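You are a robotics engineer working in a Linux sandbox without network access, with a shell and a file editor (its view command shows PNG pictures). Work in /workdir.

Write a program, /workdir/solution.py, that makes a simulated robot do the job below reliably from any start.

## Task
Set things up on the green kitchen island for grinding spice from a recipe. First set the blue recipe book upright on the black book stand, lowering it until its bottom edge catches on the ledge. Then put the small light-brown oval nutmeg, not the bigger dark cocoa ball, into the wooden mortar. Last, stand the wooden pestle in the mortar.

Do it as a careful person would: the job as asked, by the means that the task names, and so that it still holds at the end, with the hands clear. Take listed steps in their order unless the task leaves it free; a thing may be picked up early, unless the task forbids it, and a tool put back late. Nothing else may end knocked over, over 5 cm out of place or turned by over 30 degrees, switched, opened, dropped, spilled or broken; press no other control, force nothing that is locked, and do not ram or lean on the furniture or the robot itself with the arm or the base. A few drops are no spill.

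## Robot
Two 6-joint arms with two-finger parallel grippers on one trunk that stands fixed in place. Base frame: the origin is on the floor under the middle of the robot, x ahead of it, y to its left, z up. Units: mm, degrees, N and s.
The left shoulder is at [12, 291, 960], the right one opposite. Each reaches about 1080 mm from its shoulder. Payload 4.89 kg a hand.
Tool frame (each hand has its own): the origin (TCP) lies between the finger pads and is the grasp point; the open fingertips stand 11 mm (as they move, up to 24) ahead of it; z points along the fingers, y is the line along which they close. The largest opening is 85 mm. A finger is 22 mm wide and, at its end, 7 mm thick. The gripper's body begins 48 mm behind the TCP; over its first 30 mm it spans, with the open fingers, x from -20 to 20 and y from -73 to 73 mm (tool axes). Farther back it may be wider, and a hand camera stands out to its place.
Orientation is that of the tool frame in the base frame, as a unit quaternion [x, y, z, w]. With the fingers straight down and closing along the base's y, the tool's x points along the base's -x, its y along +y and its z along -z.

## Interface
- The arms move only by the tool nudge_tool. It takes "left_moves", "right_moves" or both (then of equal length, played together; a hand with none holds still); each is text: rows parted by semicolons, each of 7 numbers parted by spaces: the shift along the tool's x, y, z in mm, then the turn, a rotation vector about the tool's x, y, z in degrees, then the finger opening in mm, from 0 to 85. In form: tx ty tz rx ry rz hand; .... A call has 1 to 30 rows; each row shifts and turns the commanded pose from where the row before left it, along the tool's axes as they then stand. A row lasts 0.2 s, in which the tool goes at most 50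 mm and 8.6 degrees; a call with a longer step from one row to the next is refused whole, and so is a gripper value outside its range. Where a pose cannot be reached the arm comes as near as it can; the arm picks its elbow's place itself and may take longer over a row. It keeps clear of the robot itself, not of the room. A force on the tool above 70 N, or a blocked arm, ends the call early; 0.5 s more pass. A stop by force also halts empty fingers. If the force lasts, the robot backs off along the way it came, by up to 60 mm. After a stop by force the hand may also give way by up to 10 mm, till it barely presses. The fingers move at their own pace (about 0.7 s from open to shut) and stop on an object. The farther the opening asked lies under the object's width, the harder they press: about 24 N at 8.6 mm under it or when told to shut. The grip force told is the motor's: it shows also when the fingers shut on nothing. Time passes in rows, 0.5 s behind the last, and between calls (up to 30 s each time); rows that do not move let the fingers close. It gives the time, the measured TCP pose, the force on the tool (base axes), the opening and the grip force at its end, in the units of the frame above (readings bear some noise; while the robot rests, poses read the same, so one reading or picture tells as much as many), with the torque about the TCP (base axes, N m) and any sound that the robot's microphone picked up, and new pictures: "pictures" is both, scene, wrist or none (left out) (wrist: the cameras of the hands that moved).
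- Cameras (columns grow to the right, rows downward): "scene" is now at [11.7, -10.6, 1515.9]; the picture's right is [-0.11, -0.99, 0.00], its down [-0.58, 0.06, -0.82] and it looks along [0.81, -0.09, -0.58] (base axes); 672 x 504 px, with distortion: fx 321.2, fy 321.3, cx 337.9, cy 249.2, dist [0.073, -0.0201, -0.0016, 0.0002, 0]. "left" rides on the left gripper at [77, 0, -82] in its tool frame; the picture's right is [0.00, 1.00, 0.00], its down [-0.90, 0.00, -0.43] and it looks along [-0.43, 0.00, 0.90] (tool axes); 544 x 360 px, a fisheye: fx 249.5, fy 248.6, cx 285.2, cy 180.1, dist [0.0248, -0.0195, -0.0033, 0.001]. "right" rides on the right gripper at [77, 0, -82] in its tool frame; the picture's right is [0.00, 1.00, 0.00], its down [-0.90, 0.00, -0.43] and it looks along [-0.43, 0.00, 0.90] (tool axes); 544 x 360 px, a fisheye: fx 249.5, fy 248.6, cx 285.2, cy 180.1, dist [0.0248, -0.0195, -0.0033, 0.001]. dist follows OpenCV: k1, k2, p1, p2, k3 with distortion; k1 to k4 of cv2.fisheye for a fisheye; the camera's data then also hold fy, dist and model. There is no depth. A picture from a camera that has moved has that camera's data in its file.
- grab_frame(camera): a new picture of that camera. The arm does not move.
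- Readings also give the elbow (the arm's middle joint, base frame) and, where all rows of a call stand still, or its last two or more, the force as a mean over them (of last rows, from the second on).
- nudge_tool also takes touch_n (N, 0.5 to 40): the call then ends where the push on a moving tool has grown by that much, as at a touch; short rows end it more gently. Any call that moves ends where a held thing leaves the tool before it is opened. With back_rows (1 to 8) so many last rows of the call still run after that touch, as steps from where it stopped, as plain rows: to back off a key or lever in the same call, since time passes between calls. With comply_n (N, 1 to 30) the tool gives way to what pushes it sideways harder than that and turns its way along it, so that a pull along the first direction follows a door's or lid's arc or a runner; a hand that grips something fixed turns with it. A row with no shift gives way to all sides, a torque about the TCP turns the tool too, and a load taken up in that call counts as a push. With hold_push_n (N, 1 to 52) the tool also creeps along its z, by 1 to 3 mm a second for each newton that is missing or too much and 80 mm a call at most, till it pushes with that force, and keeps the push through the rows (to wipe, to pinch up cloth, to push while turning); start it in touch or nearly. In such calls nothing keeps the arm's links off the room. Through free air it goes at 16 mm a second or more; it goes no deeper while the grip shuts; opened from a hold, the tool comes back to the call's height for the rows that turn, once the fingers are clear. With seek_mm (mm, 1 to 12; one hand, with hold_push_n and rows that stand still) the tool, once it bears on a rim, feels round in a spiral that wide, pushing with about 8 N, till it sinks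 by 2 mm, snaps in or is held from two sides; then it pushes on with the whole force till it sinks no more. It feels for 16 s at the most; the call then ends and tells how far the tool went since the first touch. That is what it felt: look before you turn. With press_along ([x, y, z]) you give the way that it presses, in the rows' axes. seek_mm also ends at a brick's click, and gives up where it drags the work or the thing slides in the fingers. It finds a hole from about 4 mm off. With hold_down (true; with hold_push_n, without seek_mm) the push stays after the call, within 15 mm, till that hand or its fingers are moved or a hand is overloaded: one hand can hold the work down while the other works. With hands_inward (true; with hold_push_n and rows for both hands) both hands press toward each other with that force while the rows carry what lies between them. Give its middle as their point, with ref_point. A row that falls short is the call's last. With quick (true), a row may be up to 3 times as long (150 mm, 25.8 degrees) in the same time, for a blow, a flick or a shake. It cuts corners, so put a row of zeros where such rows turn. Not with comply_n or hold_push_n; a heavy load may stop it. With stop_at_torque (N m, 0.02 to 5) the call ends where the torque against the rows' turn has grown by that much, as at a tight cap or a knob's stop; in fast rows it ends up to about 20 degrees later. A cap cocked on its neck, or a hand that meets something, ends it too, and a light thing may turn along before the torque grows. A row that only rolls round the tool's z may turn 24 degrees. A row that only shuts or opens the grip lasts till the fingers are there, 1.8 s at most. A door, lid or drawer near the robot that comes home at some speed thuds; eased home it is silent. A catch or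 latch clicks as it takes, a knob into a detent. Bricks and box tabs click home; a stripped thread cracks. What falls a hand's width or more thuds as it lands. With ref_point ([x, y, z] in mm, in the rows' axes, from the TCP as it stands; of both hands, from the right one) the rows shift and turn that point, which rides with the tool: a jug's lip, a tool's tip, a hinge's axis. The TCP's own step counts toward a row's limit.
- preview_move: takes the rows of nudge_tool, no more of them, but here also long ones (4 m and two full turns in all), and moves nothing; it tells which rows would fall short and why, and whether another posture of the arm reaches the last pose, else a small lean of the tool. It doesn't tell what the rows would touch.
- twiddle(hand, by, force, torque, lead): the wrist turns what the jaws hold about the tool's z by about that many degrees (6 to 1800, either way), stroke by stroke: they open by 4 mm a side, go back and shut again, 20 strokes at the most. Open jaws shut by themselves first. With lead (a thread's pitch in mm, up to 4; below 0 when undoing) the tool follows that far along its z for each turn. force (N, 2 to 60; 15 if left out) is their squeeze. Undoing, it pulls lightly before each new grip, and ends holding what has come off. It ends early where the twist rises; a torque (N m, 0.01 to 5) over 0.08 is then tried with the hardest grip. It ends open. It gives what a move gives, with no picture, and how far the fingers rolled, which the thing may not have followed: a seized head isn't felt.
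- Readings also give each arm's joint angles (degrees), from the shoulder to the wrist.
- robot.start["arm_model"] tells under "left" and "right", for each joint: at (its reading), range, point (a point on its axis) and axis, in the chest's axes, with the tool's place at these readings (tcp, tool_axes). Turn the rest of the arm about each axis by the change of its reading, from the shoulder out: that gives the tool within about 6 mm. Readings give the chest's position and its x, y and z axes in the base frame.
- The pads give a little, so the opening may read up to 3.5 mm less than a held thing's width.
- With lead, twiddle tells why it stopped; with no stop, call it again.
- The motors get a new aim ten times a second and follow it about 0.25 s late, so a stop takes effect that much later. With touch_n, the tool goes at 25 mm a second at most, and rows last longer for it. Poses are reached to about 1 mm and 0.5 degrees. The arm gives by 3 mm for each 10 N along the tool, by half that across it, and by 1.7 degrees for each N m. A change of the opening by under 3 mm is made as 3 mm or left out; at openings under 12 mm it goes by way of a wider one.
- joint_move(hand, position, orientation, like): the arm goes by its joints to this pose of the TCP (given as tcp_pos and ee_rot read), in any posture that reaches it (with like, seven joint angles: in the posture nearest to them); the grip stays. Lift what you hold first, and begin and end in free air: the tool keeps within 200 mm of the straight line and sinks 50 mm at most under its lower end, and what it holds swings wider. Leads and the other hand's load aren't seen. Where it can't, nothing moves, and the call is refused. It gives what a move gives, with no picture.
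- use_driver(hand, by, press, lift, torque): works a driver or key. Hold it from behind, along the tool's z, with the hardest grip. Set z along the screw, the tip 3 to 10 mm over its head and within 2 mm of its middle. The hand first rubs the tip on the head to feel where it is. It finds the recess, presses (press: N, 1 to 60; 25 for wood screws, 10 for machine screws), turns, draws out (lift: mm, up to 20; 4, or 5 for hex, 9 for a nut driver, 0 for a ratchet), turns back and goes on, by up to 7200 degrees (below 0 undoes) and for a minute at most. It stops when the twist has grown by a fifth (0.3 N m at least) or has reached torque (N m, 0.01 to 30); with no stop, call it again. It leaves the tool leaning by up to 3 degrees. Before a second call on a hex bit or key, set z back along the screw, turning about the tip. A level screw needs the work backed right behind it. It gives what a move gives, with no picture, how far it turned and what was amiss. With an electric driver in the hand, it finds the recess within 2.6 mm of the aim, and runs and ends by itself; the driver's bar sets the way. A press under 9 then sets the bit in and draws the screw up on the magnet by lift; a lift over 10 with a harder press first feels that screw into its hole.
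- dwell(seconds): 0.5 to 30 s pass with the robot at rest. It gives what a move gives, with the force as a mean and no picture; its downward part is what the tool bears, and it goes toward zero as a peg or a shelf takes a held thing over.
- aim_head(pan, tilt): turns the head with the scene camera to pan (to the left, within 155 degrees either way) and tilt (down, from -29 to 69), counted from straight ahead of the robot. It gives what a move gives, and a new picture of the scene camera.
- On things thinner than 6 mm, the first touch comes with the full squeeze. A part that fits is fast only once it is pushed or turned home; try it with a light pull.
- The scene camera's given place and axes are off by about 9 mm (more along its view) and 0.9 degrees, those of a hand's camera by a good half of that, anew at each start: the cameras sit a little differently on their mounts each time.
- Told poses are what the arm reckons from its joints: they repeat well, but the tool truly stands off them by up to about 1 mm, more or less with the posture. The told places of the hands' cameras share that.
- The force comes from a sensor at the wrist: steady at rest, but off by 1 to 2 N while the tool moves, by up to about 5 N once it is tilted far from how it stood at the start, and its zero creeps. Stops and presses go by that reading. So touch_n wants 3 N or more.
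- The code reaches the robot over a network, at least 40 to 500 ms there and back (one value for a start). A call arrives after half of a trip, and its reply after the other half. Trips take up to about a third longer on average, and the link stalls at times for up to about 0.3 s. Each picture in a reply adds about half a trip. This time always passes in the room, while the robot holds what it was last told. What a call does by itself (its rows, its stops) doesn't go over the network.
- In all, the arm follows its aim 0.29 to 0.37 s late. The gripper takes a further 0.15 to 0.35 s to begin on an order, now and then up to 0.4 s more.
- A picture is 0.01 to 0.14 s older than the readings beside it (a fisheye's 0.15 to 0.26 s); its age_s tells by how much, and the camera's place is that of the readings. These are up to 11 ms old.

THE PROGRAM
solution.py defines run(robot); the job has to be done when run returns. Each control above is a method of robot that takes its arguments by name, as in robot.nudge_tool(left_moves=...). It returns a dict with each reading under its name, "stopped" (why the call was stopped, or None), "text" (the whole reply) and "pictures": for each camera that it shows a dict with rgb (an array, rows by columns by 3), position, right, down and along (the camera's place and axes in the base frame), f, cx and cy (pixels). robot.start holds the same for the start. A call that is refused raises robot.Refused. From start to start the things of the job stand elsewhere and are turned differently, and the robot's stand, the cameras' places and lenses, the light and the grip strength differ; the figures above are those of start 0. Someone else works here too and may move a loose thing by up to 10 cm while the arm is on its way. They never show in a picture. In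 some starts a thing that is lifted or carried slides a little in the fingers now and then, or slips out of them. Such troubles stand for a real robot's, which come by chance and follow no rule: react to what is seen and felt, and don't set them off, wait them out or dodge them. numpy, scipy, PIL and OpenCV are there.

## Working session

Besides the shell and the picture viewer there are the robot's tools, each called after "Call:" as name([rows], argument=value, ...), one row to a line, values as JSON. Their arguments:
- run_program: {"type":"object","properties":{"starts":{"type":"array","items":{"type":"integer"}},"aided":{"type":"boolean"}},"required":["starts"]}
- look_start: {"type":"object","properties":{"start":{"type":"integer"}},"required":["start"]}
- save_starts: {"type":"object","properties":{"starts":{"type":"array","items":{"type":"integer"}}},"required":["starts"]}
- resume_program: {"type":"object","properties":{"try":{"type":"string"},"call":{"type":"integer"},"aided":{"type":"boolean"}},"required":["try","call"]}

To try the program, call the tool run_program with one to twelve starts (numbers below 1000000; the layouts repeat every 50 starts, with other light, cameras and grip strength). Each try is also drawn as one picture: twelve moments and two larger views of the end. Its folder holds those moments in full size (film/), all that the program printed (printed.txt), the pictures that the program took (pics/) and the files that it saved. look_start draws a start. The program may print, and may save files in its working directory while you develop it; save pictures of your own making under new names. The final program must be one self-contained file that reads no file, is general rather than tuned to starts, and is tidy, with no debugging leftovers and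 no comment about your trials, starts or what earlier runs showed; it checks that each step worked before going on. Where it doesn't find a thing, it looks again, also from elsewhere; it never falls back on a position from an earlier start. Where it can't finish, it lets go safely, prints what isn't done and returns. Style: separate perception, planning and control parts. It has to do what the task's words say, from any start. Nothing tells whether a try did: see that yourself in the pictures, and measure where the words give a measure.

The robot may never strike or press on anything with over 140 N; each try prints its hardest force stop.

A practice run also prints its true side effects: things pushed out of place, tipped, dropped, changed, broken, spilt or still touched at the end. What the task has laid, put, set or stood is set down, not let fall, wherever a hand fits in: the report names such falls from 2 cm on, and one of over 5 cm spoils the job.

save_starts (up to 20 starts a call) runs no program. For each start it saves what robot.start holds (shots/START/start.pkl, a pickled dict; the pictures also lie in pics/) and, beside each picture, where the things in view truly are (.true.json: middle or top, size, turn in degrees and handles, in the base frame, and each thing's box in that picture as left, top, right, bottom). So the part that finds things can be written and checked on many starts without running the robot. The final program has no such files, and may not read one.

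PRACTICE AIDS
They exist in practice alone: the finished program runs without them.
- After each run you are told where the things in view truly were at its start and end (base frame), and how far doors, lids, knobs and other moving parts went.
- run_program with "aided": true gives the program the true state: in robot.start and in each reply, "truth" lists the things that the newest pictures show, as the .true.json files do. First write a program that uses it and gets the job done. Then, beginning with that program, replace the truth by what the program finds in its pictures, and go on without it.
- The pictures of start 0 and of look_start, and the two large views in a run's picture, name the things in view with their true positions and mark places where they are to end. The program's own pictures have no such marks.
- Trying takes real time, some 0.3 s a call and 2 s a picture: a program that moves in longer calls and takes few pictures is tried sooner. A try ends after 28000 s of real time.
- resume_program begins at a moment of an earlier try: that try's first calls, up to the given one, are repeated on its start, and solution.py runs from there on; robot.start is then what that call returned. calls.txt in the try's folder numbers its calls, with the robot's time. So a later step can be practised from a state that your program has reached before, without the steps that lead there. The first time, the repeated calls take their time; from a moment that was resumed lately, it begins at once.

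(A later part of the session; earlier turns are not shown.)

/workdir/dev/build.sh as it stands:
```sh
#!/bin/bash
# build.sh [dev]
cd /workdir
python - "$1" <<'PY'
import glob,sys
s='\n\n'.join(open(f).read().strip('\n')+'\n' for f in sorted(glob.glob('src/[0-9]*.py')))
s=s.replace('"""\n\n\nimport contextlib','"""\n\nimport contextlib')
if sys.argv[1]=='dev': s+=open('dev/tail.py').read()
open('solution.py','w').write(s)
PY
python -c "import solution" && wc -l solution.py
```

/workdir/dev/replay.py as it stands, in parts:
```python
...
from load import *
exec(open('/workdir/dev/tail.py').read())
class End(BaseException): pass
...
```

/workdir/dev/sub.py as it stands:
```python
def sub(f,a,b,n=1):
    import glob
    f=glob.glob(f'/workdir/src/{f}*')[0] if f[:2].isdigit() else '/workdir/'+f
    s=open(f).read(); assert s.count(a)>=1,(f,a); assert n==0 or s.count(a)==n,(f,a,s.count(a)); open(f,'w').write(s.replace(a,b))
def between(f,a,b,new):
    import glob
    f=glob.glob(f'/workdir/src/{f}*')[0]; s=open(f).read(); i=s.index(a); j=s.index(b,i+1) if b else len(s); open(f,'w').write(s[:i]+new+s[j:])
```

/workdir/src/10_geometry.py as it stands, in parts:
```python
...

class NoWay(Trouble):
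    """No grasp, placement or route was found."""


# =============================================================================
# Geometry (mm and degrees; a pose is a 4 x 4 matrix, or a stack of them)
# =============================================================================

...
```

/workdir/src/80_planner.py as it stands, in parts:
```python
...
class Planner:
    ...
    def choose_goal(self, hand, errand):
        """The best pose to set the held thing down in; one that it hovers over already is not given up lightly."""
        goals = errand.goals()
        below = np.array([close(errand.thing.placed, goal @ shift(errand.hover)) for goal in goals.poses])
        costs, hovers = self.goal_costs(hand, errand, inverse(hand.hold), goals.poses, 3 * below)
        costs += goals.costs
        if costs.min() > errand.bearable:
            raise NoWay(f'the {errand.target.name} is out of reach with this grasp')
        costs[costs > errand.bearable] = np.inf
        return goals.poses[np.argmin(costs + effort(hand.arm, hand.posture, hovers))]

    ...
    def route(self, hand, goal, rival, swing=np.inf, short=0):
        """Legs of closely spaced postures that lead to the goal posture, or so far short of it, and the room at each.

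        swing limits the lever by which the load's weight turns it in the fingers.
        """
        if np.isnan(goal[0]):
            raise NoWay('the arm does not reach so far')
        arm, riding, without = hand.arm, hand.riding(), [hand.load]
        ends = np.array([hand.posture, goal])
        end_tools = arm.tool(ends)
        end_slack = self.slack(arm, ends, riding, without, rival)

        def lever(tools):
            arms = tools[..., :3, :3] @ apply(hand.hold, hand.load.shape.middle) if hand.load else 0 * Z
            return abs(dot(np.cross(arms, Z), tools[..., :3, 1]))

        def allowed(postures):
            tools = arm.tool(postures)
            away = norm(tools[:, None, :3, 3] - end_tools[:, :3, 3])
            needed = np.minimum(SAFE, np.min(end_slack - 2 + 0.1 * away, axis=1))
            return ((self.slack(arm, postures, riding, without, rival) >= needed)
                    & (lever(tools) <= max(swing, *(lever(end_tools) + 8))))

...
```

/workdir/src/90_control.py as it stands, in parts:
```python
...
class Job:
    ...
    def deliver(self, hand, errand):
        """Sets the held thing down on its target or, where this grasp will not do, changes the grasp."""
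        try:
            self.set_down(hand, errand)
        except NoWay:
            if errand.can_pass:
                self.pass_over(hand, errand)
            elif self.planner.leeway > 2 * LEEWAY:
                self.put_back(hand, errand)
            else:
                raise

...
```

```bash
cd /workdir/dev; cat > /tmp/ed.py <<'E'
import sys; sys.path.insert(0,'/workdir/dev')
from sub import *
sub('80',"swing limits the lever by which the load's weight turns it in the fingers.","swing limits the lever by which the load's weight turns it in the fingers; leeway widens it.")
sub('80',"max(swing, *(lever(end_tools) + 8))","max(swing, *(lever(end_tools) + 8)) + 10 * self.leeway")
sub('90',"""        except NoWay:
            if errand.can_pass:
""","""        except NoWay as trouble:
            if errand.can_pass and isinstance(trouble, WrongGrasp):
""")
sub('10','''class NoWay(Trouble):
    """No grasp, placement or route was found."""
''','''class NoWay(Trouble):
    """No grasp, placement or route was found."""


class WrongGrasp(NoWay):
    """The held thing cannot be set down the way it is held."""
''')
sub('80',"raise NoWay(f'the {errand.target.name} is out of reach with this grasp')","raise WrongGrasp(f'the {errand.target.name} is out of reach with this grasp')")
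E
python /tmp/ed.py; ./build.sh dev; sed -n '/def deliver/,/def carry_out/p' ../src/90_control.py
```

```text
1827 solution.py
    def deliver(self, hand, errand):
        """Sets the held thing down on its target or, where this grasp will not do, changes the grasp."""
        try:
            self.set_down(hand, errand)
        except NoWay as trouble:
            if errand.can_pass and isinstance(trouble, WrongGrasp):
                self.pass_over(hand, errand)
            elif self.planner.leeway > 2 * LEEWAY:
                self.put_back(hand, errand)
            else:
                raise

    def carry_out(self, errand):
```

```bash
cd /workdir; for d in runs/01[567]_*; do [ -f $d/log.txt ] || continue; for n in "book stand" "mortar"; do echo -n "${d:7} ${n:0:2} $(grep -m1 "^      $n" $d/log.txt | grep -o 'err\[[^]]*\]' | tr -s ' ' | sed 's/err//; s/ 0\]/]/; s/\[ /[/') : $(grep "locate $n" $d/log.txt | grep -o 'err\[[^]]*\]' | tr -s ' ' | sed 's/err//; s/ -*0\]/]/; s/\[ /[/' | uniq | head -7 | tr -d '\n') "; done; echo; done
```

```text
5_start1 bo [1 -1] : [3 -2][3 -5] 5_start1 mo [1 1] : [0 -2][-1 -2][2 1][3 0][1 -1] 
5_start15 bo [1 1] : [0 0][0 -1] 5_start15 mo [1 1] : [1 0][1 1][1 0][0 0][-1 0][0 0] 
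5_start3 bo [-1 1] : [-2 0][-1 -1][78 17][-4 -1][-3 -1] 5_start3 mo [-1 1] : [1 0][0 0][1 -2][0 0][2 1][1 -1] 
5_start4 bo [0 0] : [-2 0][-1 0] 5_start4 mo [0 1] : [0 1][-2 0] 
5_start6 bo [1 1] : [0 -1][3 1][0 0] 5_start6 mo [0 2] : [0 -1][0 0][0 -2][-1 1][-3 0][-1 1] 
5_start7 bo [-2 -2] : [0 -4][0 1][1 1][2 0] 5_start7 mo [-2 2] : [0 -2][1 -4][0 2][0 0][-2 -4][-1 0][3 -4] 
6_start0 bo [1 0] : [1 -1][0 -1][-1 -3][2 2][-1 2] 6_start0 mo [-1 1] : [1 0][0 -1][3 -2][4 -2][4 -3] 
6_start10 bo [2 1] : [2 -1][-1 0][-2 0] 6_start10 mo [1 1] : [-1 0][0 1][-1 1][1 2][2 2] 
6_start11 bo [0 0] : [-1 0][-2 -4] 6_start11 mo [0 2] : [-2 1][-1 1][0 -2][0 -1] 
6_start12 bo [0 -1] : [0 -1][0 0] 6_start12 mo [0 -1] : [1 -2][1 -1][1 -2][1 -3][2 -3] 
6_start13 bo [1 0] : [2 4][0 -2][3 0][4 0][3 0] 6_start13 mo [0 1] : [1 -2][0 -1][1 0][1 -1][0 -1] 
6_start14 bo [0 -1] : [1 -2][2 -2] 6_start14 mo [0 0] : [-1 0][-1 -1][0 0][2 -1] 
6_start17 bo [0 0] : [-2 -1][0 1][-2 0] 6_start17 mo [0 1] : [-1 -1][-1 0][-1 -2][-1 -3][-2 -2] 
6_start18 bo [-1 2] : [0 1][1 0][0 0] 6_start18 mo [0 2] : [1 0][0 -1][0 0][-2 -1][-1 0] 
6_start2 bo [-1 1] : [0 0][2 0] 6_start2 mo [0 1] : [0 1][1 1][0 0][-3 -2][-1 -1] 
6_start5 bo [0 1] : [-1 -3][-2 -5][-3 -5] 6_start5 mo [0 3] : [-1 1][0 2][-1 1][0 -2][0 -1][0 -2][0 -1] 
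6_start8 bo [0 2] : [1 -2][0 0] 6_start8 mo [-1 3] : [-1 2][0 2][-3 2][-3 1][-2 2] 
6_start9 bo [0 0] : [-1 0][-1 1] 6_start9 mo [0 2] : [-1 1][0 0][-2 -2][-1 -2][-1 0] 
7_start16 bo [1 -1] : [0 0][0 -1][0 0] 7_start16 mo [0 -1] : [1 -1][1 0][-2 -1][-1 -1] 
7_start19 bo [0 0] : [1 0][2 0] 7_start19 mo [0 1] : [1 -1][0 -2][1 0][1 -1][0 -1] 
7_start20 bo [1 2] : [-2 2][-1 2] 7_start20 mo [0 3] : [1 0][1 -1][-4 -2][-4 -1][-4 -2][-1 1] 
7_start22 bo [0 0] : [-1 0][-4 -4][-1 0] 7_start22 mo [-1 1] : [0 -3][0 -1][0 -3][0 -2][-1 -2][0 -2] 
7_start23 bo [-1 -2] : [0 -2][-1 -1][-1 -2] 7_start23 mo [0 -1] : [1 -2][0 -2][1 -2][0 -1][3 -1][2 -1] 
7_start24 bo [1 1] : [1 0][1 1] 7_start24 mo [1 0] : [0 0][1 0][0 0][-3 -1][-1 1] 
7_start25 bo [1 0] : [-2 -2][-1 -2][-1 -1] 7_start25 mo [2 2] : [0 0][0 -1][0 -2][-1 -4][0 0][1 0] 
7_start26 bo [-1 1] : [0 0][-1 -1] 7_start26 mo [0 1] : [1 0][0 1][-3 -1][-4 -1][-3 -1][-1 0][-2 0] 
7_start27 bo [2 2] : [-1 0][4 1][4 -1][4 1][3 -1][4 1][-5 1] 7_start27 mo [1 1] : [-1 -1][0 -2][-1 1][-2 0][0 1] 
7_start28 bo [1 2] : [4 0][1 0][0 0] 7_start28 mo [0 2] : [3 0][2 0][3 -3][4 -4][-2 1][-4 -1][-5 -2] 
7_start29 bo [0 0] : [2 -1][-1 -1] 7_start29 mo [0 1] : [0 1][0 0][-1 0][1 1][0 1] 
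```

```bash
cd /workdir; awk '$1>=39 && $1<=51' runs/016_start14/log.txt | cut -c1-190; for d in runs/01[567]_*; do [ -f $d/log.txt ] && echo "${d:5} $(grep '!!' $d/log.txt | cut -c1-130 | head -2)"; done | grep '!!'
```

```text
 39   120   locate book stand v2 True [0.82/135] err[ 1 -2  0] true[ 822 -109 1041] yaw-155.0 tilt0 up0
 39   120   follow [0.75/161 0.75/161] [-0.5 -0.1  0.2  0.3 -0.7 -0.2] err[1 1 1] true[ 726 -141 1170] yaw-148.0 tilt3
 39   120   goal at[ 14  -5 120] up18
 40   124     r 9 [ 843 -138 1170] g0.00/16.0 19.9N F[-0.7, -1.0, -2.5] 
 42   124   locate book stand v2 True [0.79/91] err[ 2 -2  0] true[ 822 -109 1041] yaw-155.0 tilt0 up0
 42   124   follow [0.81/163 0.81/158] [ 0.5  0.2 -0.2 -0.1  0.1  0. ] err[1 0 1] true[ 810 -122 1089] yaw-159.0 tilt0
 42   124   goal at[ 14  -5 120] up18
 43   128     r 6T [ 842 -131 1152] g0.00/16.0 19.4N F[-0.3, -0.7, -2.4] 
 44   131     r 14T [ 841 -129 1144] g0.00/16.0 20.3N F[-0.8, -0.9, -2.1] stopped in row 7 (right hand): the force on the tool changed by as much as was asked; the commanded pose now lies on
 46   131   locate book stand v2 True [0.76/90] err[ 2 -2  0] true[ 822 -109 1041] yaw-155.0 tilt0 up0
 46   131   follow [0.76/147 0.77/147] [-0.3  0.  -0.4  0.1 -0.2  0. ] err[1 1 1] true[ 809 -114 1064] yaw-159.0 tilt0
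 47   134     r 1 [ 841 -128 1146] g25.0/24.8 0.1N F[-1.2, 1.9, 2.3] 
 48   137 !! book stand moved [823.0, -110.0, 1041.0] -155.0 -> [825.0, -113.0, 1041.0] -156.0
 48   137     r 14 [ 830 -163 1227] g25.0/25.5 0.0N F[-0.4, -0.4, -0.2] 
 50   137   locate recipe book v2 True [0.62/241 s0.87/323 0.87/323] err[ 1 -1  0] true[ 813 -125 1061] yaw-156.0 tilt5 up22
 50   137 PICK_UP nutmeg
 50   137   grasp left cost18 gap46 at[16  0  0] z[-1.  0.  0.] phi-90 s-1
 51   144     l 1 [ 689  176 1324] g46.0/46.5 0.0N F[0.9, 0.1, -0.5] 
016_start14  48   137 !! book stand moved [823.0, -110.0, 1041.0] -155.0 -> [825.0, -113.0, 1041.0] -156.0
```

```bash
cd /workdir; wc -l src/*.py; cat dev/build.sh
```

```text
  127 src/10_geometry.py
  110 src/20_robot.py
  159 src/30_shapes.py
  115 src/40_views.py
  168 src/50_fit.py
  239 src/60_world.py
  136 src/70_errands.py
  298 src/80_planner.py
  385 src/90_control.py
 1737 total
#!/bin/bash
# build.sh [dev]
cd /workdir
python - "$1" <<'PY'
import glob,sys
s='\n\n'.join(open(f).read().strip('\n')+'\n' for f in sorted(glob.glob('src/[0-9]*.py')))
s=s.replace('"""\n\n\nimport contextlib','"""\n\nimport contextlib')
if sys.argv[1]=='dev': s+=open('dev/tail.py').read()
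open('solution.py','w').write(s)
PY
python -c "import solution" && wc -l solution.py
```

```bash
cd /workdir; cat src/10_geometry.py src/20_robot.py src/30_shapes.py
```

```text
import contextlib
import itertools
import math
from dataclasses import dataclass
from functools import cache, cached_property

import cv2
import numpy as np
from scipy import ndimage
from scipy.spatial import ConvexHull
from scipy.spatial.distance import cdist
from scipy.spatial.transform import Rotation


class Trouble(Exception):
    """A step did not work out."""


class NoWay(Trouble):
    """No grasp, placement or route was found."""


class WrongGrasp(NoWay):
    """The held thing cannot be set down the way it is held."""


# =============================================================================
# Geometry (mm and degrees; a pose is a 4 x 4 matrix, or a stack of them)
# =============================================================================

X, Y, Z = np.eye(3)
TABLE = 940.0


def norm(v):
    return np.linalg.norm(v, axis=-1)


def unit(v):
    v = np.asarray(v, float)
    return v / np.maximum(norm(v), 1e-9)[..., None]


def dot(a, b):
    return np.sum(a * b, axis=-1)


def angle(a, b):
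    return np.degrees(np.arccos(np.clip(dot(unit(a), unit(b)), -1, 1)))


def heading(degrees):
    return np.array([math.cos(math.radians(degrees)), math.sin(math.radians(degrees)), 0.0])


def pose(axes=np.eye(3), at=(0, 0, 0)):
    axes, at = np.asarray(axes, float), np.asarray(at, float)
    result = np.zeros(np.broadcast_shapes(axes.shape[:-2], at.shape[:-1]) + (4, 4))
    result[..., :3, :3], result[..., :3, 3], result[..., 3, 3] = axes, at, 1
    return result


def shift(*offset):
    return pose(at=np.hstack(offset))


def turn(axis, degrees, about=(0, 0, 0)):
    axes = Rotation.from_rotvec(unit(axis) * degrees, degrees=True).as_matrix()
    return pose(axes, np.asarray(about, float) - axes @ about)


def frame(z, x, at=(0, 0, 0)):
    """The pose with this z axis whose x axis lies nearest to the given one."""
    z = unit(z)
    x = unit(x - dot(x, z)[..., None] * z)
    return pose(np.stack(np.broadcast_arrays(x, np.cross(z, x), z), axis=-1), at)


def inverse(placed):
    return np.linalg.inv(placed)


def apply(placed, points):
    """Points of a frame, in the frame's parent."""
    points = np.asarray(points, float)
    origin = placed[..., :3, 3] if points.ndim == 1 else placed[..., None, :3, 3]
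    return points @ np.swapaxes(placed[..., :3, :3], -1, -2) + origin


def twist(six):
    """The pose for a shift and a rotation vector."""
    return pose(Rotation.from_rotvec(six[3:], degrees=True).as_matrix(), six[:3])


def difference(a, b):
    """The shift and rotation vector that lead from pose a to pose b, in a's axes."""
    step = inverse(a) @ b
    return np.r_[step[:3, 3], Rotation.from_matrix(step[:3, :3]).as_rotvec(degrees=True)]


def close(a, b):
    six = difference(a, b)
    return norm(six[:3]) < 8 and norm(six[3:]) < 4


def line(a, b, step):
    """Poses on the straight way from a (left out) to b, at most step mm apart."""
    six = difference(a, b)
    count = max(1, math.ceil(max(norm(six[:3]), 6 * norm(six[3:])) / step))
    return np.array([a @ twist(six * i / count) for i in range(1, count + 1)])


def lattice(*axes):
    return np.stack(np.meshgrid(*axes, indexing='ij'), axis=-1).astype(float)


def balls(centres, radius):
    """Rows of x, y, z and radius."""
    centres = np.asarray(centres, float).reshape(-1, 3)
    return np.c_[centres, np.broadcast_to(radius, len(centres))]


def carried(placed, spheres):
    centres = apply(placed, spheres[:, :3])
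    return np.concatenate([centres, np.broadcast_to(spheres[:, 3:], centres[..., :1].shape)], -1)


# =============================================================================
# Model of the robot
# =============================================================================

CAMERA = frame([-0.4322, 0, 0.9018], Y, [77, 0, -82])
OPEN = 85.0
PALM = np.vstack([balls([(0, y, -68) for y in (-17, 0, 17)], 21), balls([(0, 0, z) for z in (-100, -125, -150)], 39),
                  balls([(82, 0, -102), (50, 0, -112)], 25), balls([(-44, 0, z) for z in (-88, -100, -112)], 15)])
FOOTPRINT = np.vstack([PALM, balls([(0, 0, z) for z in (14, -4, -22, -42)], (14, 14, 17, 20))])
MAST = balls([(-30, 0, z) for z in range(900, 1600, 70)], 90)


def fingertip(gap):
    """How far the fingertips stand ahead of the TCP at this opening."""
    return math.sqrt(57.5 ** 2 - (gap / 2 - 5.5) ** 2) - 33


def gripper_balls(gap):
    """Fingers, palm and camera in the tool frame."""
    half, tip = gap / 2, fingertip(gap)
    swing = math.atan2(37, 44) - math.asin((half - 5.5) / 57.5)
    inner, outer = np.array([half + 7.7, tip - 44.5]), np.array([half + 25.7, tip - 51])
    knuckle = np.array([30.6, -83.5]) + turn(Z, math.degrees(swing))[:2, :2] @ [31.5, -4.1]

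    def link(a, b, count, across, radius):
        return balls([(x, *p) for p in np.linspace(a, b, count) for x in across], radius)

    finger = np.vstack([
        link((half + 3.5, tip - 3.5), (half + 3.5, tip - 34), 5, (-7.5, 0, 7.5), 3.8),
        link((half + 6, tip - 30), inner, 2, (-6, 6), 6),
        link(inner, outer, 3, (-7, 7), 7),
        link(outer, knuckle, 5, (-5, 5), 7.5),
        link(inner, (13.2, -77.5), 5, (-12, 12), 7.5),
        link(knuckle, (30.6, -83.5), 3, (-5, 5), 9)])
    return np.vstack([PALM, finger, finger * [1, -1, 1, 1]])


class Arm:
    """Kinematics of one arm; a posture holds the angles of its six moving joints.

    The links are covered by OWN balls, of which the hand can meet the first UPPER.
    LEVERS tell about how many mm a degree of each joint sweeps.
    """

    LOW = np.array([-165, -90, 7, -60, 14, -172])
    HIGH = np.array([165, 105, 158, 265, 166, 172])
    LINKS = ((1, 2, 8, 55), (2, 3, 3, 64), (3, 4, 10, 44), (4, 5, 4, 46), (5, 6, 3, 46), (6, 7, 3, 42))
    UPPER, OWN = 25, 34
    LEVERS = np.array([12, 12, 9, 5, 5, 3])

    def __init__(self, side):
        self.side = side
        self.base = np.array([60.0, 420.0 * side, 960.0])

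    def _chain(self, postures):
        pan, lift, elbow, pitch, yaw, roll = np.moveaxis(np.radians(postures), -1, 0)[..., None]
        ahead = X * np.cos(pan) - Y * self.side * np.sin(pan)
        inward = -self.side * np.cross(Z, ahead)
        slope = lift + elbow - pitch
        out = ahead * np.cos(slope) - Z * np.sin(slope)
        z = inward * np.cos(yaw) - (ahead * np.sin(slope) + Z * np.cos(slope)) * np.sin(yaw)
        x = -out * np.cos(roll) + self.side * np.cross(z, out) * np.sin(roll)
        steps = [self.base + 0 * z, 138 * inward, 425 * (ahead * np.sin(lift) + Z * np.cos(lift)),
                 -131 * inward, 392 * (ahead * np.sin(lift + elbow) + Z * np.cos(lift + elbow)),
                 127 * inward, 100 * out, 70 * z, 172 * z]
        joints = np.cumsum(steps, axis=0)
        return joints, frame(z, x, joints[-1])

    def travel(self, a, b):
        return norm((a - b) * self.LEVERS)

    def tool(self, postures):
        return self._chain(postures)[1]

    def balls(self, postures, hand):
        """The links, followed by the balls that ride on the tool."""
        joints, tool = self._chain(postures)
        centres = [np.linspace(joints[a], joints[b], count, axis=-2) for a, b, count, _ in self.LINKS]
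        centres += [(joints[b] + 20 * unit(joints[b] - joints[a]))[..., None, :] for a, b in ((5, 4), (4, 5), (7, 6))]
        radii = np.concatenate([[radius] * count for _, _, count, radius in self.LINKS] + [[46] * 3])
        centres = np.concatenate(centres, axis=-2)
        links = np.concatenate([centres, np.broadcast_to(radii[:, None], centres[..., :1].shape)], -1)
        return np.concatenate([links, carried(tool, hand)], axis=-2)

    def solve(self, tools):
        """Postures for tool poses; NaN where a pose is out of reach."""
        x, z = tools[..., :3, 0], tools[..., :3, 2]
        wrist = tools[..., :3, 3] - 242 * z - self.base
        with np.errstate(invalid='ignore'):
            bearing = np.arctan2(wrist[..., 1], wrist[..., 0]) + self.side * np.arcsin(134 / norm(wrist[..., :2]))
            ahead = X * np.cos(bearing)[..., None] + Y * np.sin(bearing)[..., None]
            yaw = np.arccos(np.clip(-self.side * dot(z, np.cross(Z, ahead)), -1, 1))
            slope = np.arctan2(-dot(z, ahead), -z[..., 2])
            out = ahead * np.cos(slope)[..., None] - Z * np.sin(slope)[..., None]
            far, high = dot(wrist - 100 * out, ahead), (wrist - 100 * out)[..., 2]
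            elbow = np.arccos((far ** 2 + high ** 2 - 425 ** 2 - 392 ** 2) / (2 * 425 * 392))
            lift = np.arctan2(far, high) - np.arctan2(392 * np.sin(elbow), 425 + 392 * np.cos(elbow))
            roll = np.arctan2(self.side * dot(z, np.cross(out, x)), -dot(out, x))
            pitch = (lift + elbow - slope + 1.3) % (2 * math.pi) - 1.3
        postures = np.degrees(np.stack([-self.side * bearing, lift, elbow, pitch, yaw, roll], axis=-1))
        inside = np.all((postures >= self.LOW) & (postures <= self.HIGH), axis=-1)
        return np.where(inside[..., None], postures, np.nan)


def looking(eye, target, up):
    """The tool pose whose camera looks from eye at target, with this side up in the picture."""
    along = unit(np.asarray(target, float) - eye)
    return frame(along, np.cross(along, up), eye) @ inverse(CAMERA)


# =============================================================================
# Models of the things
# =============================================================================

class Solid:
    """A convex piece of one colour, with points spread along its edges."""

    def __init__(self, corners, colour):
        hull = ConvexHull(corners)
        self.colour = colour
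        self.planes = np.unique(hull.equations.round(5), axis=0)
        samples = []
        for face, neighbours in enumerate(hull.neighbors):
            for k, other in enumerate(neighbours):
                one, two = hull.equations[[face, other], :3]
                if other > face and one @ two < 0.9999:
                    a, b = corners[np.delete(hull.simplices[face], k)]
                    count = max(1, round(norm(b - a) / 8))
                    samples += [(a + (b - a) * (i + 0.5) / count, unit(b - a), one, two) for i in range(count)]
        self.samples = np.array(samples)

    def beyond(self, point):
        return np.max(self.planes[:, :3] @ point + self.planes[:, 3])

    def depth(self, eye, rays):
        """How far along each ray from the eye the piece begins."""
        closing = rays @ self.planes[:, :3].T + 1e-12
        crossing = -(self.planes[:, :3] @ eye + self.planes[:, 3]) / closing
        enter = np.where(closing < 0, crossing, -np.inf).max(axis=1)
        leave = np.where(closing > 0, crossing, np.inf).min(axis=1)
        return np.where((enter < leave) & (leave > 0), enter, np.inf)


class Shape:
    """Convex pieces that give a thing's outline; subclasses add distances and a cover of balls."""

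    def __init__(self, solids, low, high):
        self.solids = solids
        self.colours = np.array([solid.colour for solid in solids] + [''])
        self.samples = np.vstack([solid.samples for solid in solids])
        self.owners = np.concatenate([[solid.colour] * len(solid.samples) for solid in solids])
        self.middle, self.radius = (low + high) / 2, norm(high - low) / 2

    @cached_property
    def marks(self):
        """Points in the thing and just outside it, each with a colour that speaks for or against it."""
        random = np.random.default_rng(0)
        inner, outer = [], []
        for solid in (solid for solid in self.solids if solid.colour != 'paper'):
            points, _, one, two = np.moveaxis(solid.samples, 1, 0)
            deeper = points + (points.mean(axis=0) - points) * random.uniform(0.1, 0.6, (len(points), 1))
            inner += [(point, solid.colour) for point in deeper]
            outer += [(point, solid.colour) for point in points + 16 * unit(one + two)
                      if min(other.beyond(point) for other in self.solids) > 9]
        inner, outer = ([group[i] for i in random.permutation(len(group))[:50]] for group in (inner, outer))
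        return [(point, colour, weight / len(group))
                for group, own, bare in ((inner, 1, -0.3), (outer, -0.5, 0.5)) for point, colour in group
                for colour, weight in ((colour, own), ('table', bare))]

    def colour_along(self, eye, points):
        depths = np.array([solid.depth(eye, points - eye) for solid in self.solids])
        return self.colours[np.where(np.isfinite(depths).any(axis=0), depths.argmin(axis=0), -1)]

    def outline(self, eye, width):
        """Edge points that part two colours as seen from the eye, their outward ways and inner colours."""
        points, along, one, two = np.moveaxis(self.samples, 1, 0)
        rays = points - eye
        rim = dot(rays, one) * dot(rays, two) < 0
        points, colours = points[rim], self.owners[rim]
        outward = unit(np.cross(along[rim], rays[rim]))
        outward *= np.sign(dot(outward, (one + two)[rim]))[:, None]
        aside = outward * width * norm(rays[rim])[:, None]
        inner, outer = np.split(self.colour_along(eye, np.vstack([points - aside, points + aside / 4])), 2)
        keep = (inner == colours) & (outer != colours)
        return points[keep], outward[keep], colours[keep]


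class Boxes(Shape):
    """A thing made of boxes, each given as (colour, low corner, high corner, pose)."""

    def __init__(self, *boxes, cover=None):
        self.boxes = [(inverse(placed @ shift(np.add(low, high) / 2)), np.subtract(high, low) / 2)
                      for _, low, high, placed in boxes]
        corners = [apply(placed, list(itertools.product(*zip(low, high)))) for _, low, high, placed in boxes]
        super().__init__([Solid(points, box[0]) for points, box in zip(corners, boxes)],
                         np.min(corners, axis=(0, 1)), np.max(corners, axis=(0, 1)))
        self.cover = cover

    def distance(self, points):
        beyond = np.array([abs(apply(back, points)) - half for back, half in self.boxes])
        return (norm(np.maximum(beyond, 0)) + np.minimum(beyond.max(axis=-1), 0)).min(axis=0)


class Turned(Shape):
    """A thing that is round about its z axis; profiles are lists of (z, radius)."""

    MARGIN = 100

    def __init__(self, colour, outside, hollow=(), facets=24, seen=None):
        circle = np.array([heading(360 * i / facets) for i in range(facets)])
        rings = [circle * radius + Z * z for z, radius in seen or outside]
        self.outside = np.array(outside, float)
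        widest = self.outside[:, 1].max()
        super().__init__([Solid(np.vstack(pair), colour) for pair in zip(rings, rings[1:])],
                         np.array([-widest, -widest, outside[0][0]]), np.array([widest, widest, outside[-1][0]]))
        stations = np.linspace(outside[1][0], outside[-2][0], 12)
        self.cover = balls(stations[:, None] * Z, np.interp(stations, *self.outside.T))
        self.first = outside[0][0] - self.MARGIN
        size = np.ptp(np.vstack([self.outside, (0, 0)]), axis=0).astype(int) + 2 * self.MARGIN
        z, radius = np.indices(size) + np.array([self.first, 0])[:, None, None]
        solid = radius <= np.interp(z, *self.outside.T, left=-1, right=-1)
        if hollow:
            solid &= radius > np.interp(z, *np.transpose(hollow), left=-1)
        self.field = ndimage.distance_transform_edt(~solid) - ndimage.distance_transform_edt(solid) + solid

    def distance(self, points):
        index = np.stack([points[..., 2] - self.first, norm(points[..., :2])])
        return ndimage.map_coordinates(self.field, index, order=1, mode='nearest')


BOOK_HALF = np.array([80.0, 8.0, 115.0])
BOOK = Boxes(('blue', (-80, -8, -115), (80, -7.6, 69), pose()),
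             ('band', (-80, -8, 69), (80, -7.6, 115), pose()),
             ('paper', (-80, -7.6, -115), (80, 8, 115), pose()),
             cover=balls(lattice(np.linspace(-73, 73, 7), [0], np.linspace(-108, 108, 10)), 8))

LEDGE_TOP, LIP_FACE = 8.0, -55.0
STAND = Boxes(('black', (-90, -60, 0), (90, 60, LEDGE_TOP), pose()),
              ('black', (-90, -60, 0), (90, LIP_FACE, 24), pose()),
              ('black', (-85, 0, 0), (85, 4, 202), shift(0, -12.2, LEDGE_TOP) @ turn(X, -18)))

MORTAR_FLOOR, MORTAR_RIM = 35.0, 105.0
MORTAR = Turned('wood', [(0, 59), (8, 61), (18, 60), (28, 46), (36, 46), (48, 59), (62, 66), (78, 71), (MORTAR_RIM, 72)],
                hollow=[(32, 38), (48, 47), (70, 56), (MORTAR_RIM, 59)])

PESTLE = Turned('wood', [(-100, 14), (-90, 22), (-48, 20), (3, 13.6), (68, 12.6), (91, 17), (100, 8)], facets=12)

NUTMEG = Turned('tan', [(-14.5, 2), (-12, 6), (-7, 9), (0, 10.3), (7, 9), (12, 6), (14.5, 2)], facets=12)

# The pot is known by its dark opening; a collar stands for its handles, whichever way they point.
POT = Turned('black', [(0, 110), (20, 126), (121, 128), (122, 176), (150, 176), (151, 130), (160, 130)],
             hollow=[(4, 105), (20, 120), (160, 124)], facets=48, seen=[(159, 124.5), (160, 125)])


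def on_ledge(lean, skew=0, aside=0, inset=0):
    """The book's pose in the stand's frame, with its bottom edge on the ledge, so far behind the lip."""
    inset += BOOK_HALF[0] * math.sin(math.radians(abs(skew))) + 2 * BOOK_HALF[1] * math.cos(math.radians(lean))
    return (shift(aside, LIP_FACE + inset, LEDGE_TOP) @ turn(Z, skew) @ turn(X, -lean)
            @ shift(0, -BOOK_HALF[1], BOOK_HALF[2]))


def on_floor(bearing, radius, tilt=0, spin=0):
    """The nutmeg's pose in the mortar's frame, lying off the floor's middle."""
    return turn(Z, bearing) @ shift(radius, 0, MORTAR_FLOOR + 16) @ turn(Y, -tilt) @ turn(Z, spin) @ frame(X, Z)


def on_foot(bearing, radius, lean=0):
    """The pestle's pose in the mortar's frame, standing off the floor's middle and leaning outward."""
    return turn(Z, bearing) @ shift(radius, 0, MORTAR_FLOOR) @ turn(Y, lean) @ shift(0, 0, 100 + lean / 5)
```

```bash
cd /workdir; cat src/40_views.py src/50_fit.py
```

```text
# =============================================================================
# Perception: pictures
# =============================================================================

def ramp(value, zero, one):
    return np.clip((value - zero) / (one - zero), 0, 1)


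def pick(image, pixels):
    """Interpolated values of an image at pixels; zero outside it."""
    flat = pixels.reshape(-1, 2).astype(np.float32)
    rows = np.pad(flat, ((0, -len(flat) % 256 + 256), (0, 0))).reshape(-1, 256, 2)
    values = cv2.remap(image, rows, None, cv2.INTER_LINEAR).reshape((-1,) + image.shape[2:])
    return values[:len(flat)].reshape(pixels.shape[:-1] + image.shape[2:])


class Camera:
    """What belongs to one camera: its lens, the error of its mount and the table's colour in it."""

    def __init__(self, picture):
        self.fisheye = picture['model'] == 'fisheye'
        self.focal = np.array([picture['f'], picture['fy']])
        self.centre = np.array([picture['cx'], picture['cy']])
        self.distortion = np.array(picture['dist'])
        self.correction = pose()
        self.table_colour = None

    def project(self, points):
        k, depth = self.distortion, points[..., 2]
        if self.fisheye:
            radius = norm(points[..., :2]) + 1e-9
            slant = np.minimum(np.arctan2(radius, depth), 1.5)
            bent = slant * np.polyval([*k[3::-1], 1], slant ** 2)
            return points[..., :2] * (bent / radius)[..., None] * self.focal + self.centre
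        x, y = np.clip(np.moveaxis(points[..., :2], -1, 0) / np.maximum(depth, 1e-3), -1.5, 1.5)
        r2 = x * x + y * y
        gain = 1 + r2 * (k[0] + r2 * (k[1] + r2 * k[4]))
        bent = [x * gain + 2 * k[2] * x * y + k[3] * (r2 + 2 * x * x),
                y * gain + 2 * k[3] * x * y + k[2] * (r2 + 2 * y * y)]
        return np.stack(bent, axis=-1) * self.focal + self.centre


class View:
    """One picture, with the robot's body as it stood when the picture was taken."""

    def __init__(self, picture, camera, body):
        self.camera, self.body = camera, body
        self.rgb = picture['rgb'].astype(np.float32)
        self.told = frame(picture['along'], np.array(picture['right'], float), picture['position'])
        self.smooth = cv2.GaussianBlur(np.sqrt(self.rgb), (0, 0), 0.7)
        logs = np.log(cv2.GaussianBlur(self.rgb, (0, 0), 0.9) + 8)
        self.tints = np.dstack([logs[..., 0] - logs[..., 1], logs[..., 2] - logs[..., 1], logs[..., 1]])
        self.inside = np.zeros(self.rgb.shape[:2], np.float32)
        self.inside[3:-3, 3:-3] = 1
        if camera.fisheye:
            self.inside *= norm(lattice(*map(range, self.inside.shape)) - camera.centre[::-1]) < 262

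    @property
    def placed(self):
        return self.told @ self.camera.correction

    @property
    def eye(self):
        return self.placed[:3, 3]

    def project(self, points):
        return self.camera.project(apply(inverse(self.placed), points))

    @cached_property
    def colours(self):
        """For each pixel, from 0 to 1, how well it shows each colour."""
        red, blue, light = np.moveaxis(self.tints - self.camera.table_colour, -1, 0)
        shade = ramp(light, -0.3, -1.3)
        table = ramp(np.hypot(red - 0.03 * shade, blue - 0.05 * shade), 0.12, 0.07) * ramp(light, -1.6, -1.2)
        wood = ramp(red, 0.17, 0.33) * ramp(blue, 0.4, 0.25) * ramp(blue, -0.6, -0.4)
        dull = ramp(red, 0.48, 0.33) * ramp(blue, 0.55, 0.4)
        grey = dull * (1 - table) * ramp(blue, -0.1, 0)
        return {'table': table,
                'wood': wood,
                'tan': wood * ramp(blue, 0.12, 0.04) * ramp(blue, -0.35, -0.2),
                'blue': ramp(blue - red, 0.3, 0.5),
                'band': ramp(blue, -0.08, -0.17) * ramp(red, 0.3, 0.2),
                'paper': grey * ramp(light, -0.9, 0.1),
                'black': dull * (1 - 0.6 * table) * ramp(light, -0.1, -0.7)}

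    @cached_property
    def nearness(self):
        """For each pixel, one over the distance to the robot's own body; zero where that is not in view."""
        near = np.zeros_like(self.inside)
        circle = np.array([heading(a) for a in range(0, 360, 45)])
        for *centre, radius in sorted(carried(inverse(self.placed), self.body), key=lambda ball: ball[3] - norm(ball[:3])):
            if centre[2] > radius:
                ring = apply(frame(centre, X + Y, centre), circle * (radius + 2))
                cv2.fillConvexPoly(near, self.camera.project(ring).round().astype(np.int32), 1 / (norm(centre) - radius))
        return near

    @cached_property
    def uncovered(self):
        return self.inside * (self.nearness == 0)

    def shows(self, points):
        """Which of the points lie in the picture and are not behind the robot's body."""
        pixels = self.project(points)
        return (pick(self.inside, pixels) > 0.99) & (pick(self.nearness, pixels) * (norm(points - self.eye) + 10) < 1)


def learn_table_colour(views):
    spots = lattice(range(450, 1000, 15), range(-500, 500, 15), [TABLE]).reshape(-1, 3)
    tints = np.vstack([pick(view.tints, view.project(spots)) for view in views])
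    green = (tints[:, 0] < 0.1) & (tints[:, 1] < -0.1) & (tints[:, 2] > 3.3)
    if green.sum() < 100:
        raise Trouble('the green table top is not in view')
    views[0].camera.table_colour = np.median(tints[green], axis=0)


# =============================================================================
# Perception: fitting models to pictures
# =============================================================================

REACHES = (16, 12, 8, 4, 2.5, 2.5)
NEAREST = 30.0


@dataclass
class Sighting:
    """A fitted pose, the share of its visible outline that the pictures bear out, and that outline's size."""
    placed: np.ndarray
    support: float
    seen: int

    @property
    def rating(self):
        return self.support * self.seen / (self.seen + 20)


def trace(view, points, outward, inner, reach, finest=0.9):
    """Looks for the edge next to each outline point.

    inner(pixels) tells how well pixels show the inner colour. Gives the normals of the planes through
    the eye and each edge, scaled to pixels, the edges' offsets and how clear they are. A pixel
    counts as no smaller than finest mm, as the models are no truer than that.
    """
    scale = np.maximum(norm(points - view.eye) / view.camera.focal[0], finest)
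    offsets = np.arange(-reach - 3.5, reach + 3.6, 0.5)
    pixels = view.project(points[:, None] + outward[:, None] * (scale[:, None] * offsets)[..., None])
    colour = pick(view.smooth, pixels)
    step = (colour[:, 4:] - colour[:, :-4])[:, 4:-4]
    strength = np.sqrt(dot(step, step) + 6 * (step[..., 0] - step[..., 1]) ** 2)
    match = ndimage.uniform_filter1d(inner(pixels), 5, axis=1)
    contrast = (match[:, :-8] - match[:, 8:])[:, 2:-2]
    offsets = offsets[6:-6]
    merit = strength * np.clip(contrast, 0.05, 0.5) * (1 - 0.4 * (offsets / reach) ** 2)
    rows, best = np.arange(len(points)), merit.argmax(axis=1).clip(1, len(offsets) - 2)
    before, peak, after = (strength[rows, best + i] for i in (-1, 0, 1))
    found = offsets[best] + 0.25 * np.clip((after - before) / np.maximum(2 * peak - before - after, 1e-3), -2, 2)
    clear = ramp(peak, 0.4, 1.2) * (0.2 + 0.8 * ramp(contrast[rows, best], 0, 0.4)) * (abs(found) < reach)
    rays = unit(points + outward * (scale * found)[:, None] - view.eye)
    return (outward - rays * dot(outward, rays)[:, None]) / scale[:, None], found, clear


def solve_pose(guess, spread, measure, reaches):
    """The pose that best lays an outline on its edges, within the given spread about the guess.

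    measure(pose, reach) gives the outline points and what trace() gives for them.
    """
    six, spread = np.zeros(6), np.maximum(spread, 1e-3)
    for reach in reaches:
        placed = guess @ twist(six)
        points, normals, found, clear = measure(placed, reach)
        if len(points) < 6:
            return Sighting(guess, 0.0, len(points))
        normals = normals @ placed[:3, :3]
        slopes = np.c_[normals, np.radians(np.cross(apply(inverse(placed), points), normals))]
        change = np.zeros(6)
        for tolerance in np.geomspace(reach, 0.25 * reach, 5):
            weights = clear / (1 + ((found - slopes @ change) / tolerance) ** 2) / 4
            change = np.linalg.solve(slopes.T * weights @ slopes + np.diag(spread ** -2),
                                     slopes.T * weights @ found - six / spread ** 2)
        six += change
    support = np.mean(clear * ramp(abs(found - slopes @ change), 2, 1))
    return Sighting(guess @ twist(six), float(support), len(points))


def hidden(points, eyes, things, way=1):
    """Which of the points one of the things hides from each eye; with way -1, which have one behind them."""
    rays = (eyes[..., None, :] - points)[..., None, :]
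    steps = np.arange(10, min(norm(rays).max(initial=0), 600) + 1, 7)
    sight = points[:, None] + way * unit(rays) * np.minimum(steps, norm(rays))[..., None]
    result = np.zeros(rays.shape[:-2], bool)
    for thing in things:
        result |= thing.distance(sight, 4).min(axis=-1, initial=4) < 3
    return result


def visible_outline(shape, placed, view, others):
    """The outline points that are not too near, not hidden and not lost against a thing of the same colour."""
    points, outward, colours = shape.outline(apply(inverse(placed), view.eye), 2 / view.camera.focal[0])
    points, outward = apply(placed, points), outward @ placed[:3, :3].T
    keep = view.shows(points) & (norm(points - view.eye) > NEAREST)
    keep[keep] = ~hidden(points[keep], view.eye, others)
    alike = [other for other in others if other.shape.colours[0] == shape.colours[0]]
    keep[keep] = ~hidden(points[keep], view.eye, alike, -1)
    return points[keep], outward[keep], colours[keep]


def colour_match(view, colours, pixels):
    match = np.zeros(pixels.shape[:-1])
    for name in set(colours):
        match[colours == name] = pick(view.colours[name], pixels[colours == name])
    return match


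def align(shape, guess, spread, views, others, reaches, axes):
    """Refines a guessed pose on the edges in the pictures; spread counts along and about the given axes."""
    offset = inverse(axes) @ guess

    def measure(placed, reach):
        parts = []
        for view in views:
            points, outward, colours = visible_outline(shape, placed @ offset, view, others)
            parts.append((points, *trace(view, points, outward, lambda at: colour_match(view, colours, at), reach)))
        return [np.concatenate(column) for column in zip(*parts)]

    sighting = solve_pose(axes, spread, measure, reaches)
    sighting.placed = sighting.placed @ offset
    return sighting


def speckled_side(mortar, view, others):
    """Points from the middle of the mortar's floor to where peppercorns lie; the longer, the surer."""
    spots = lattice(range(-44, 45), range(-44, 45), [MORTAR_FLOOR + 2])[:, :, 0]
    points, floor = apply(mortar.placed, spots), norm(spots[..., :2]) < 33
    shown = floor & view.shows(points)
    shown[shown] = ~hidden(points[shown], view.eye, [mortar, *others])
    if shown.sum() < 0.6 * floor.sum():
        return np.zeros(3)
    pits = cv2.morphologyEx(pick(view.tints, view.project(points))[..., 2], cv2.MORPH_BLACKHAT,
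                            cv2.getStructuringElement(cv2.MORPH_ELLIPSE, (9, 9)))[shown]
    pits = np.minimum(pits / (pits.mean() + 1e-3), 3)
    return (pits - pits.mean()) @ spots[shown] / floor.sum() * (300 / norm(view.eye - mortar.centre)) ** 4


MOUNT_SPREAD = np.array([16, 16, 32, 0.9, 0.9, 0.9])
FINGER_EDGES = (
    ((10.77, 47.67, 6.54), (10.77, 44.42, 6.54), 4), ((8.77, 42.92, 10.53), (-8.77, 42.92, 10.53), 8),
    ((-10.77, 42.52, 5), (-10.77, 42.52, -24), 12), ((10.77, 49.17, -2), (10.77, 49.17, 6), 4),
    ((12.05, 70.53, -66), (12.05, 72.99, -47), 12), ((16.94, 27.86, -52), (16.94, 19.3, -62), 10),
    ((16.94, 33.16, -64), (16.94, 39.11, -57), 5), ((7.59, 68, -35), (7.59, 63, -33.72), 3),
    ((9.98, 15, -49.46), (9.98, 9, -49.46), 5))


def calibrate(views, tool):
    """Finds how a hand camera truly sits, from the edges of its open fingers in the mean of its pictures.

    tool is the hand's pose in the last of the views.
    """
    camera, mount = views[-1].camera, inverse(tool) @ views[-1].told
    camera.correction = pose()
    mean = View({'rgb': np.mean([view.rgb for view in views], axis=0), 'position': (0, 0, 0), 'along': Z, 'right': X},
                camera, None)
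    points, outward = [], []
    for (a, b, count), side in itertools.product(FINGER_EDGES, (1, -1)):
        a, b = apply(inverse(mount), np.array([a, b]) * [1, side, 1])
        points += [a + (b - a) * (i + 0.5) / count for i in range(count)]
        outward += [side * unit(np.cross(a, b))] * count
    points, outward = np.array(points), np.array(outward)
    dark = ramp(mean.tints[..., 2], np.median(mean.tints[..., 2]), 3.0)

    def merits(shifts):
        inner, outer = (camera.project((points + outward * aside)[::2] + shifts[:, None]) for aside in (-0.9, 0.9))
        contrast = np.clip(pick(dark, inner) - pick(dark, outer), -0.1, 0.25) * (pick(dark, inner) > 0.2)
        return np.sum(pick(mean.inside, inner) * pick(mean.inside, outer) * (contrast - 0.05), axis=1)

    def measure(placed, reach):
        at = apply(placed, points)
        keep = pick(mean.inside, camera.project(at)) > 0.99
        return at[keep], *trace(mean, at[keep], outward[keep], lambda pixels: 3 * pick(dark, pixels), reach, 0)

    trials = lattice(range(-15, 16), range(-15, 16), range(-26, 27, 2)).reshape(31, -1, 3)
    guess = shift(trials.reshape(-1, 3)[np.argmax([merits(row) for row in trials])])
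    camera.correction = inverse(solve_pose(guess, MOUNT_SPREAD, measure, (4, 3, 2, 2)).placed)
```

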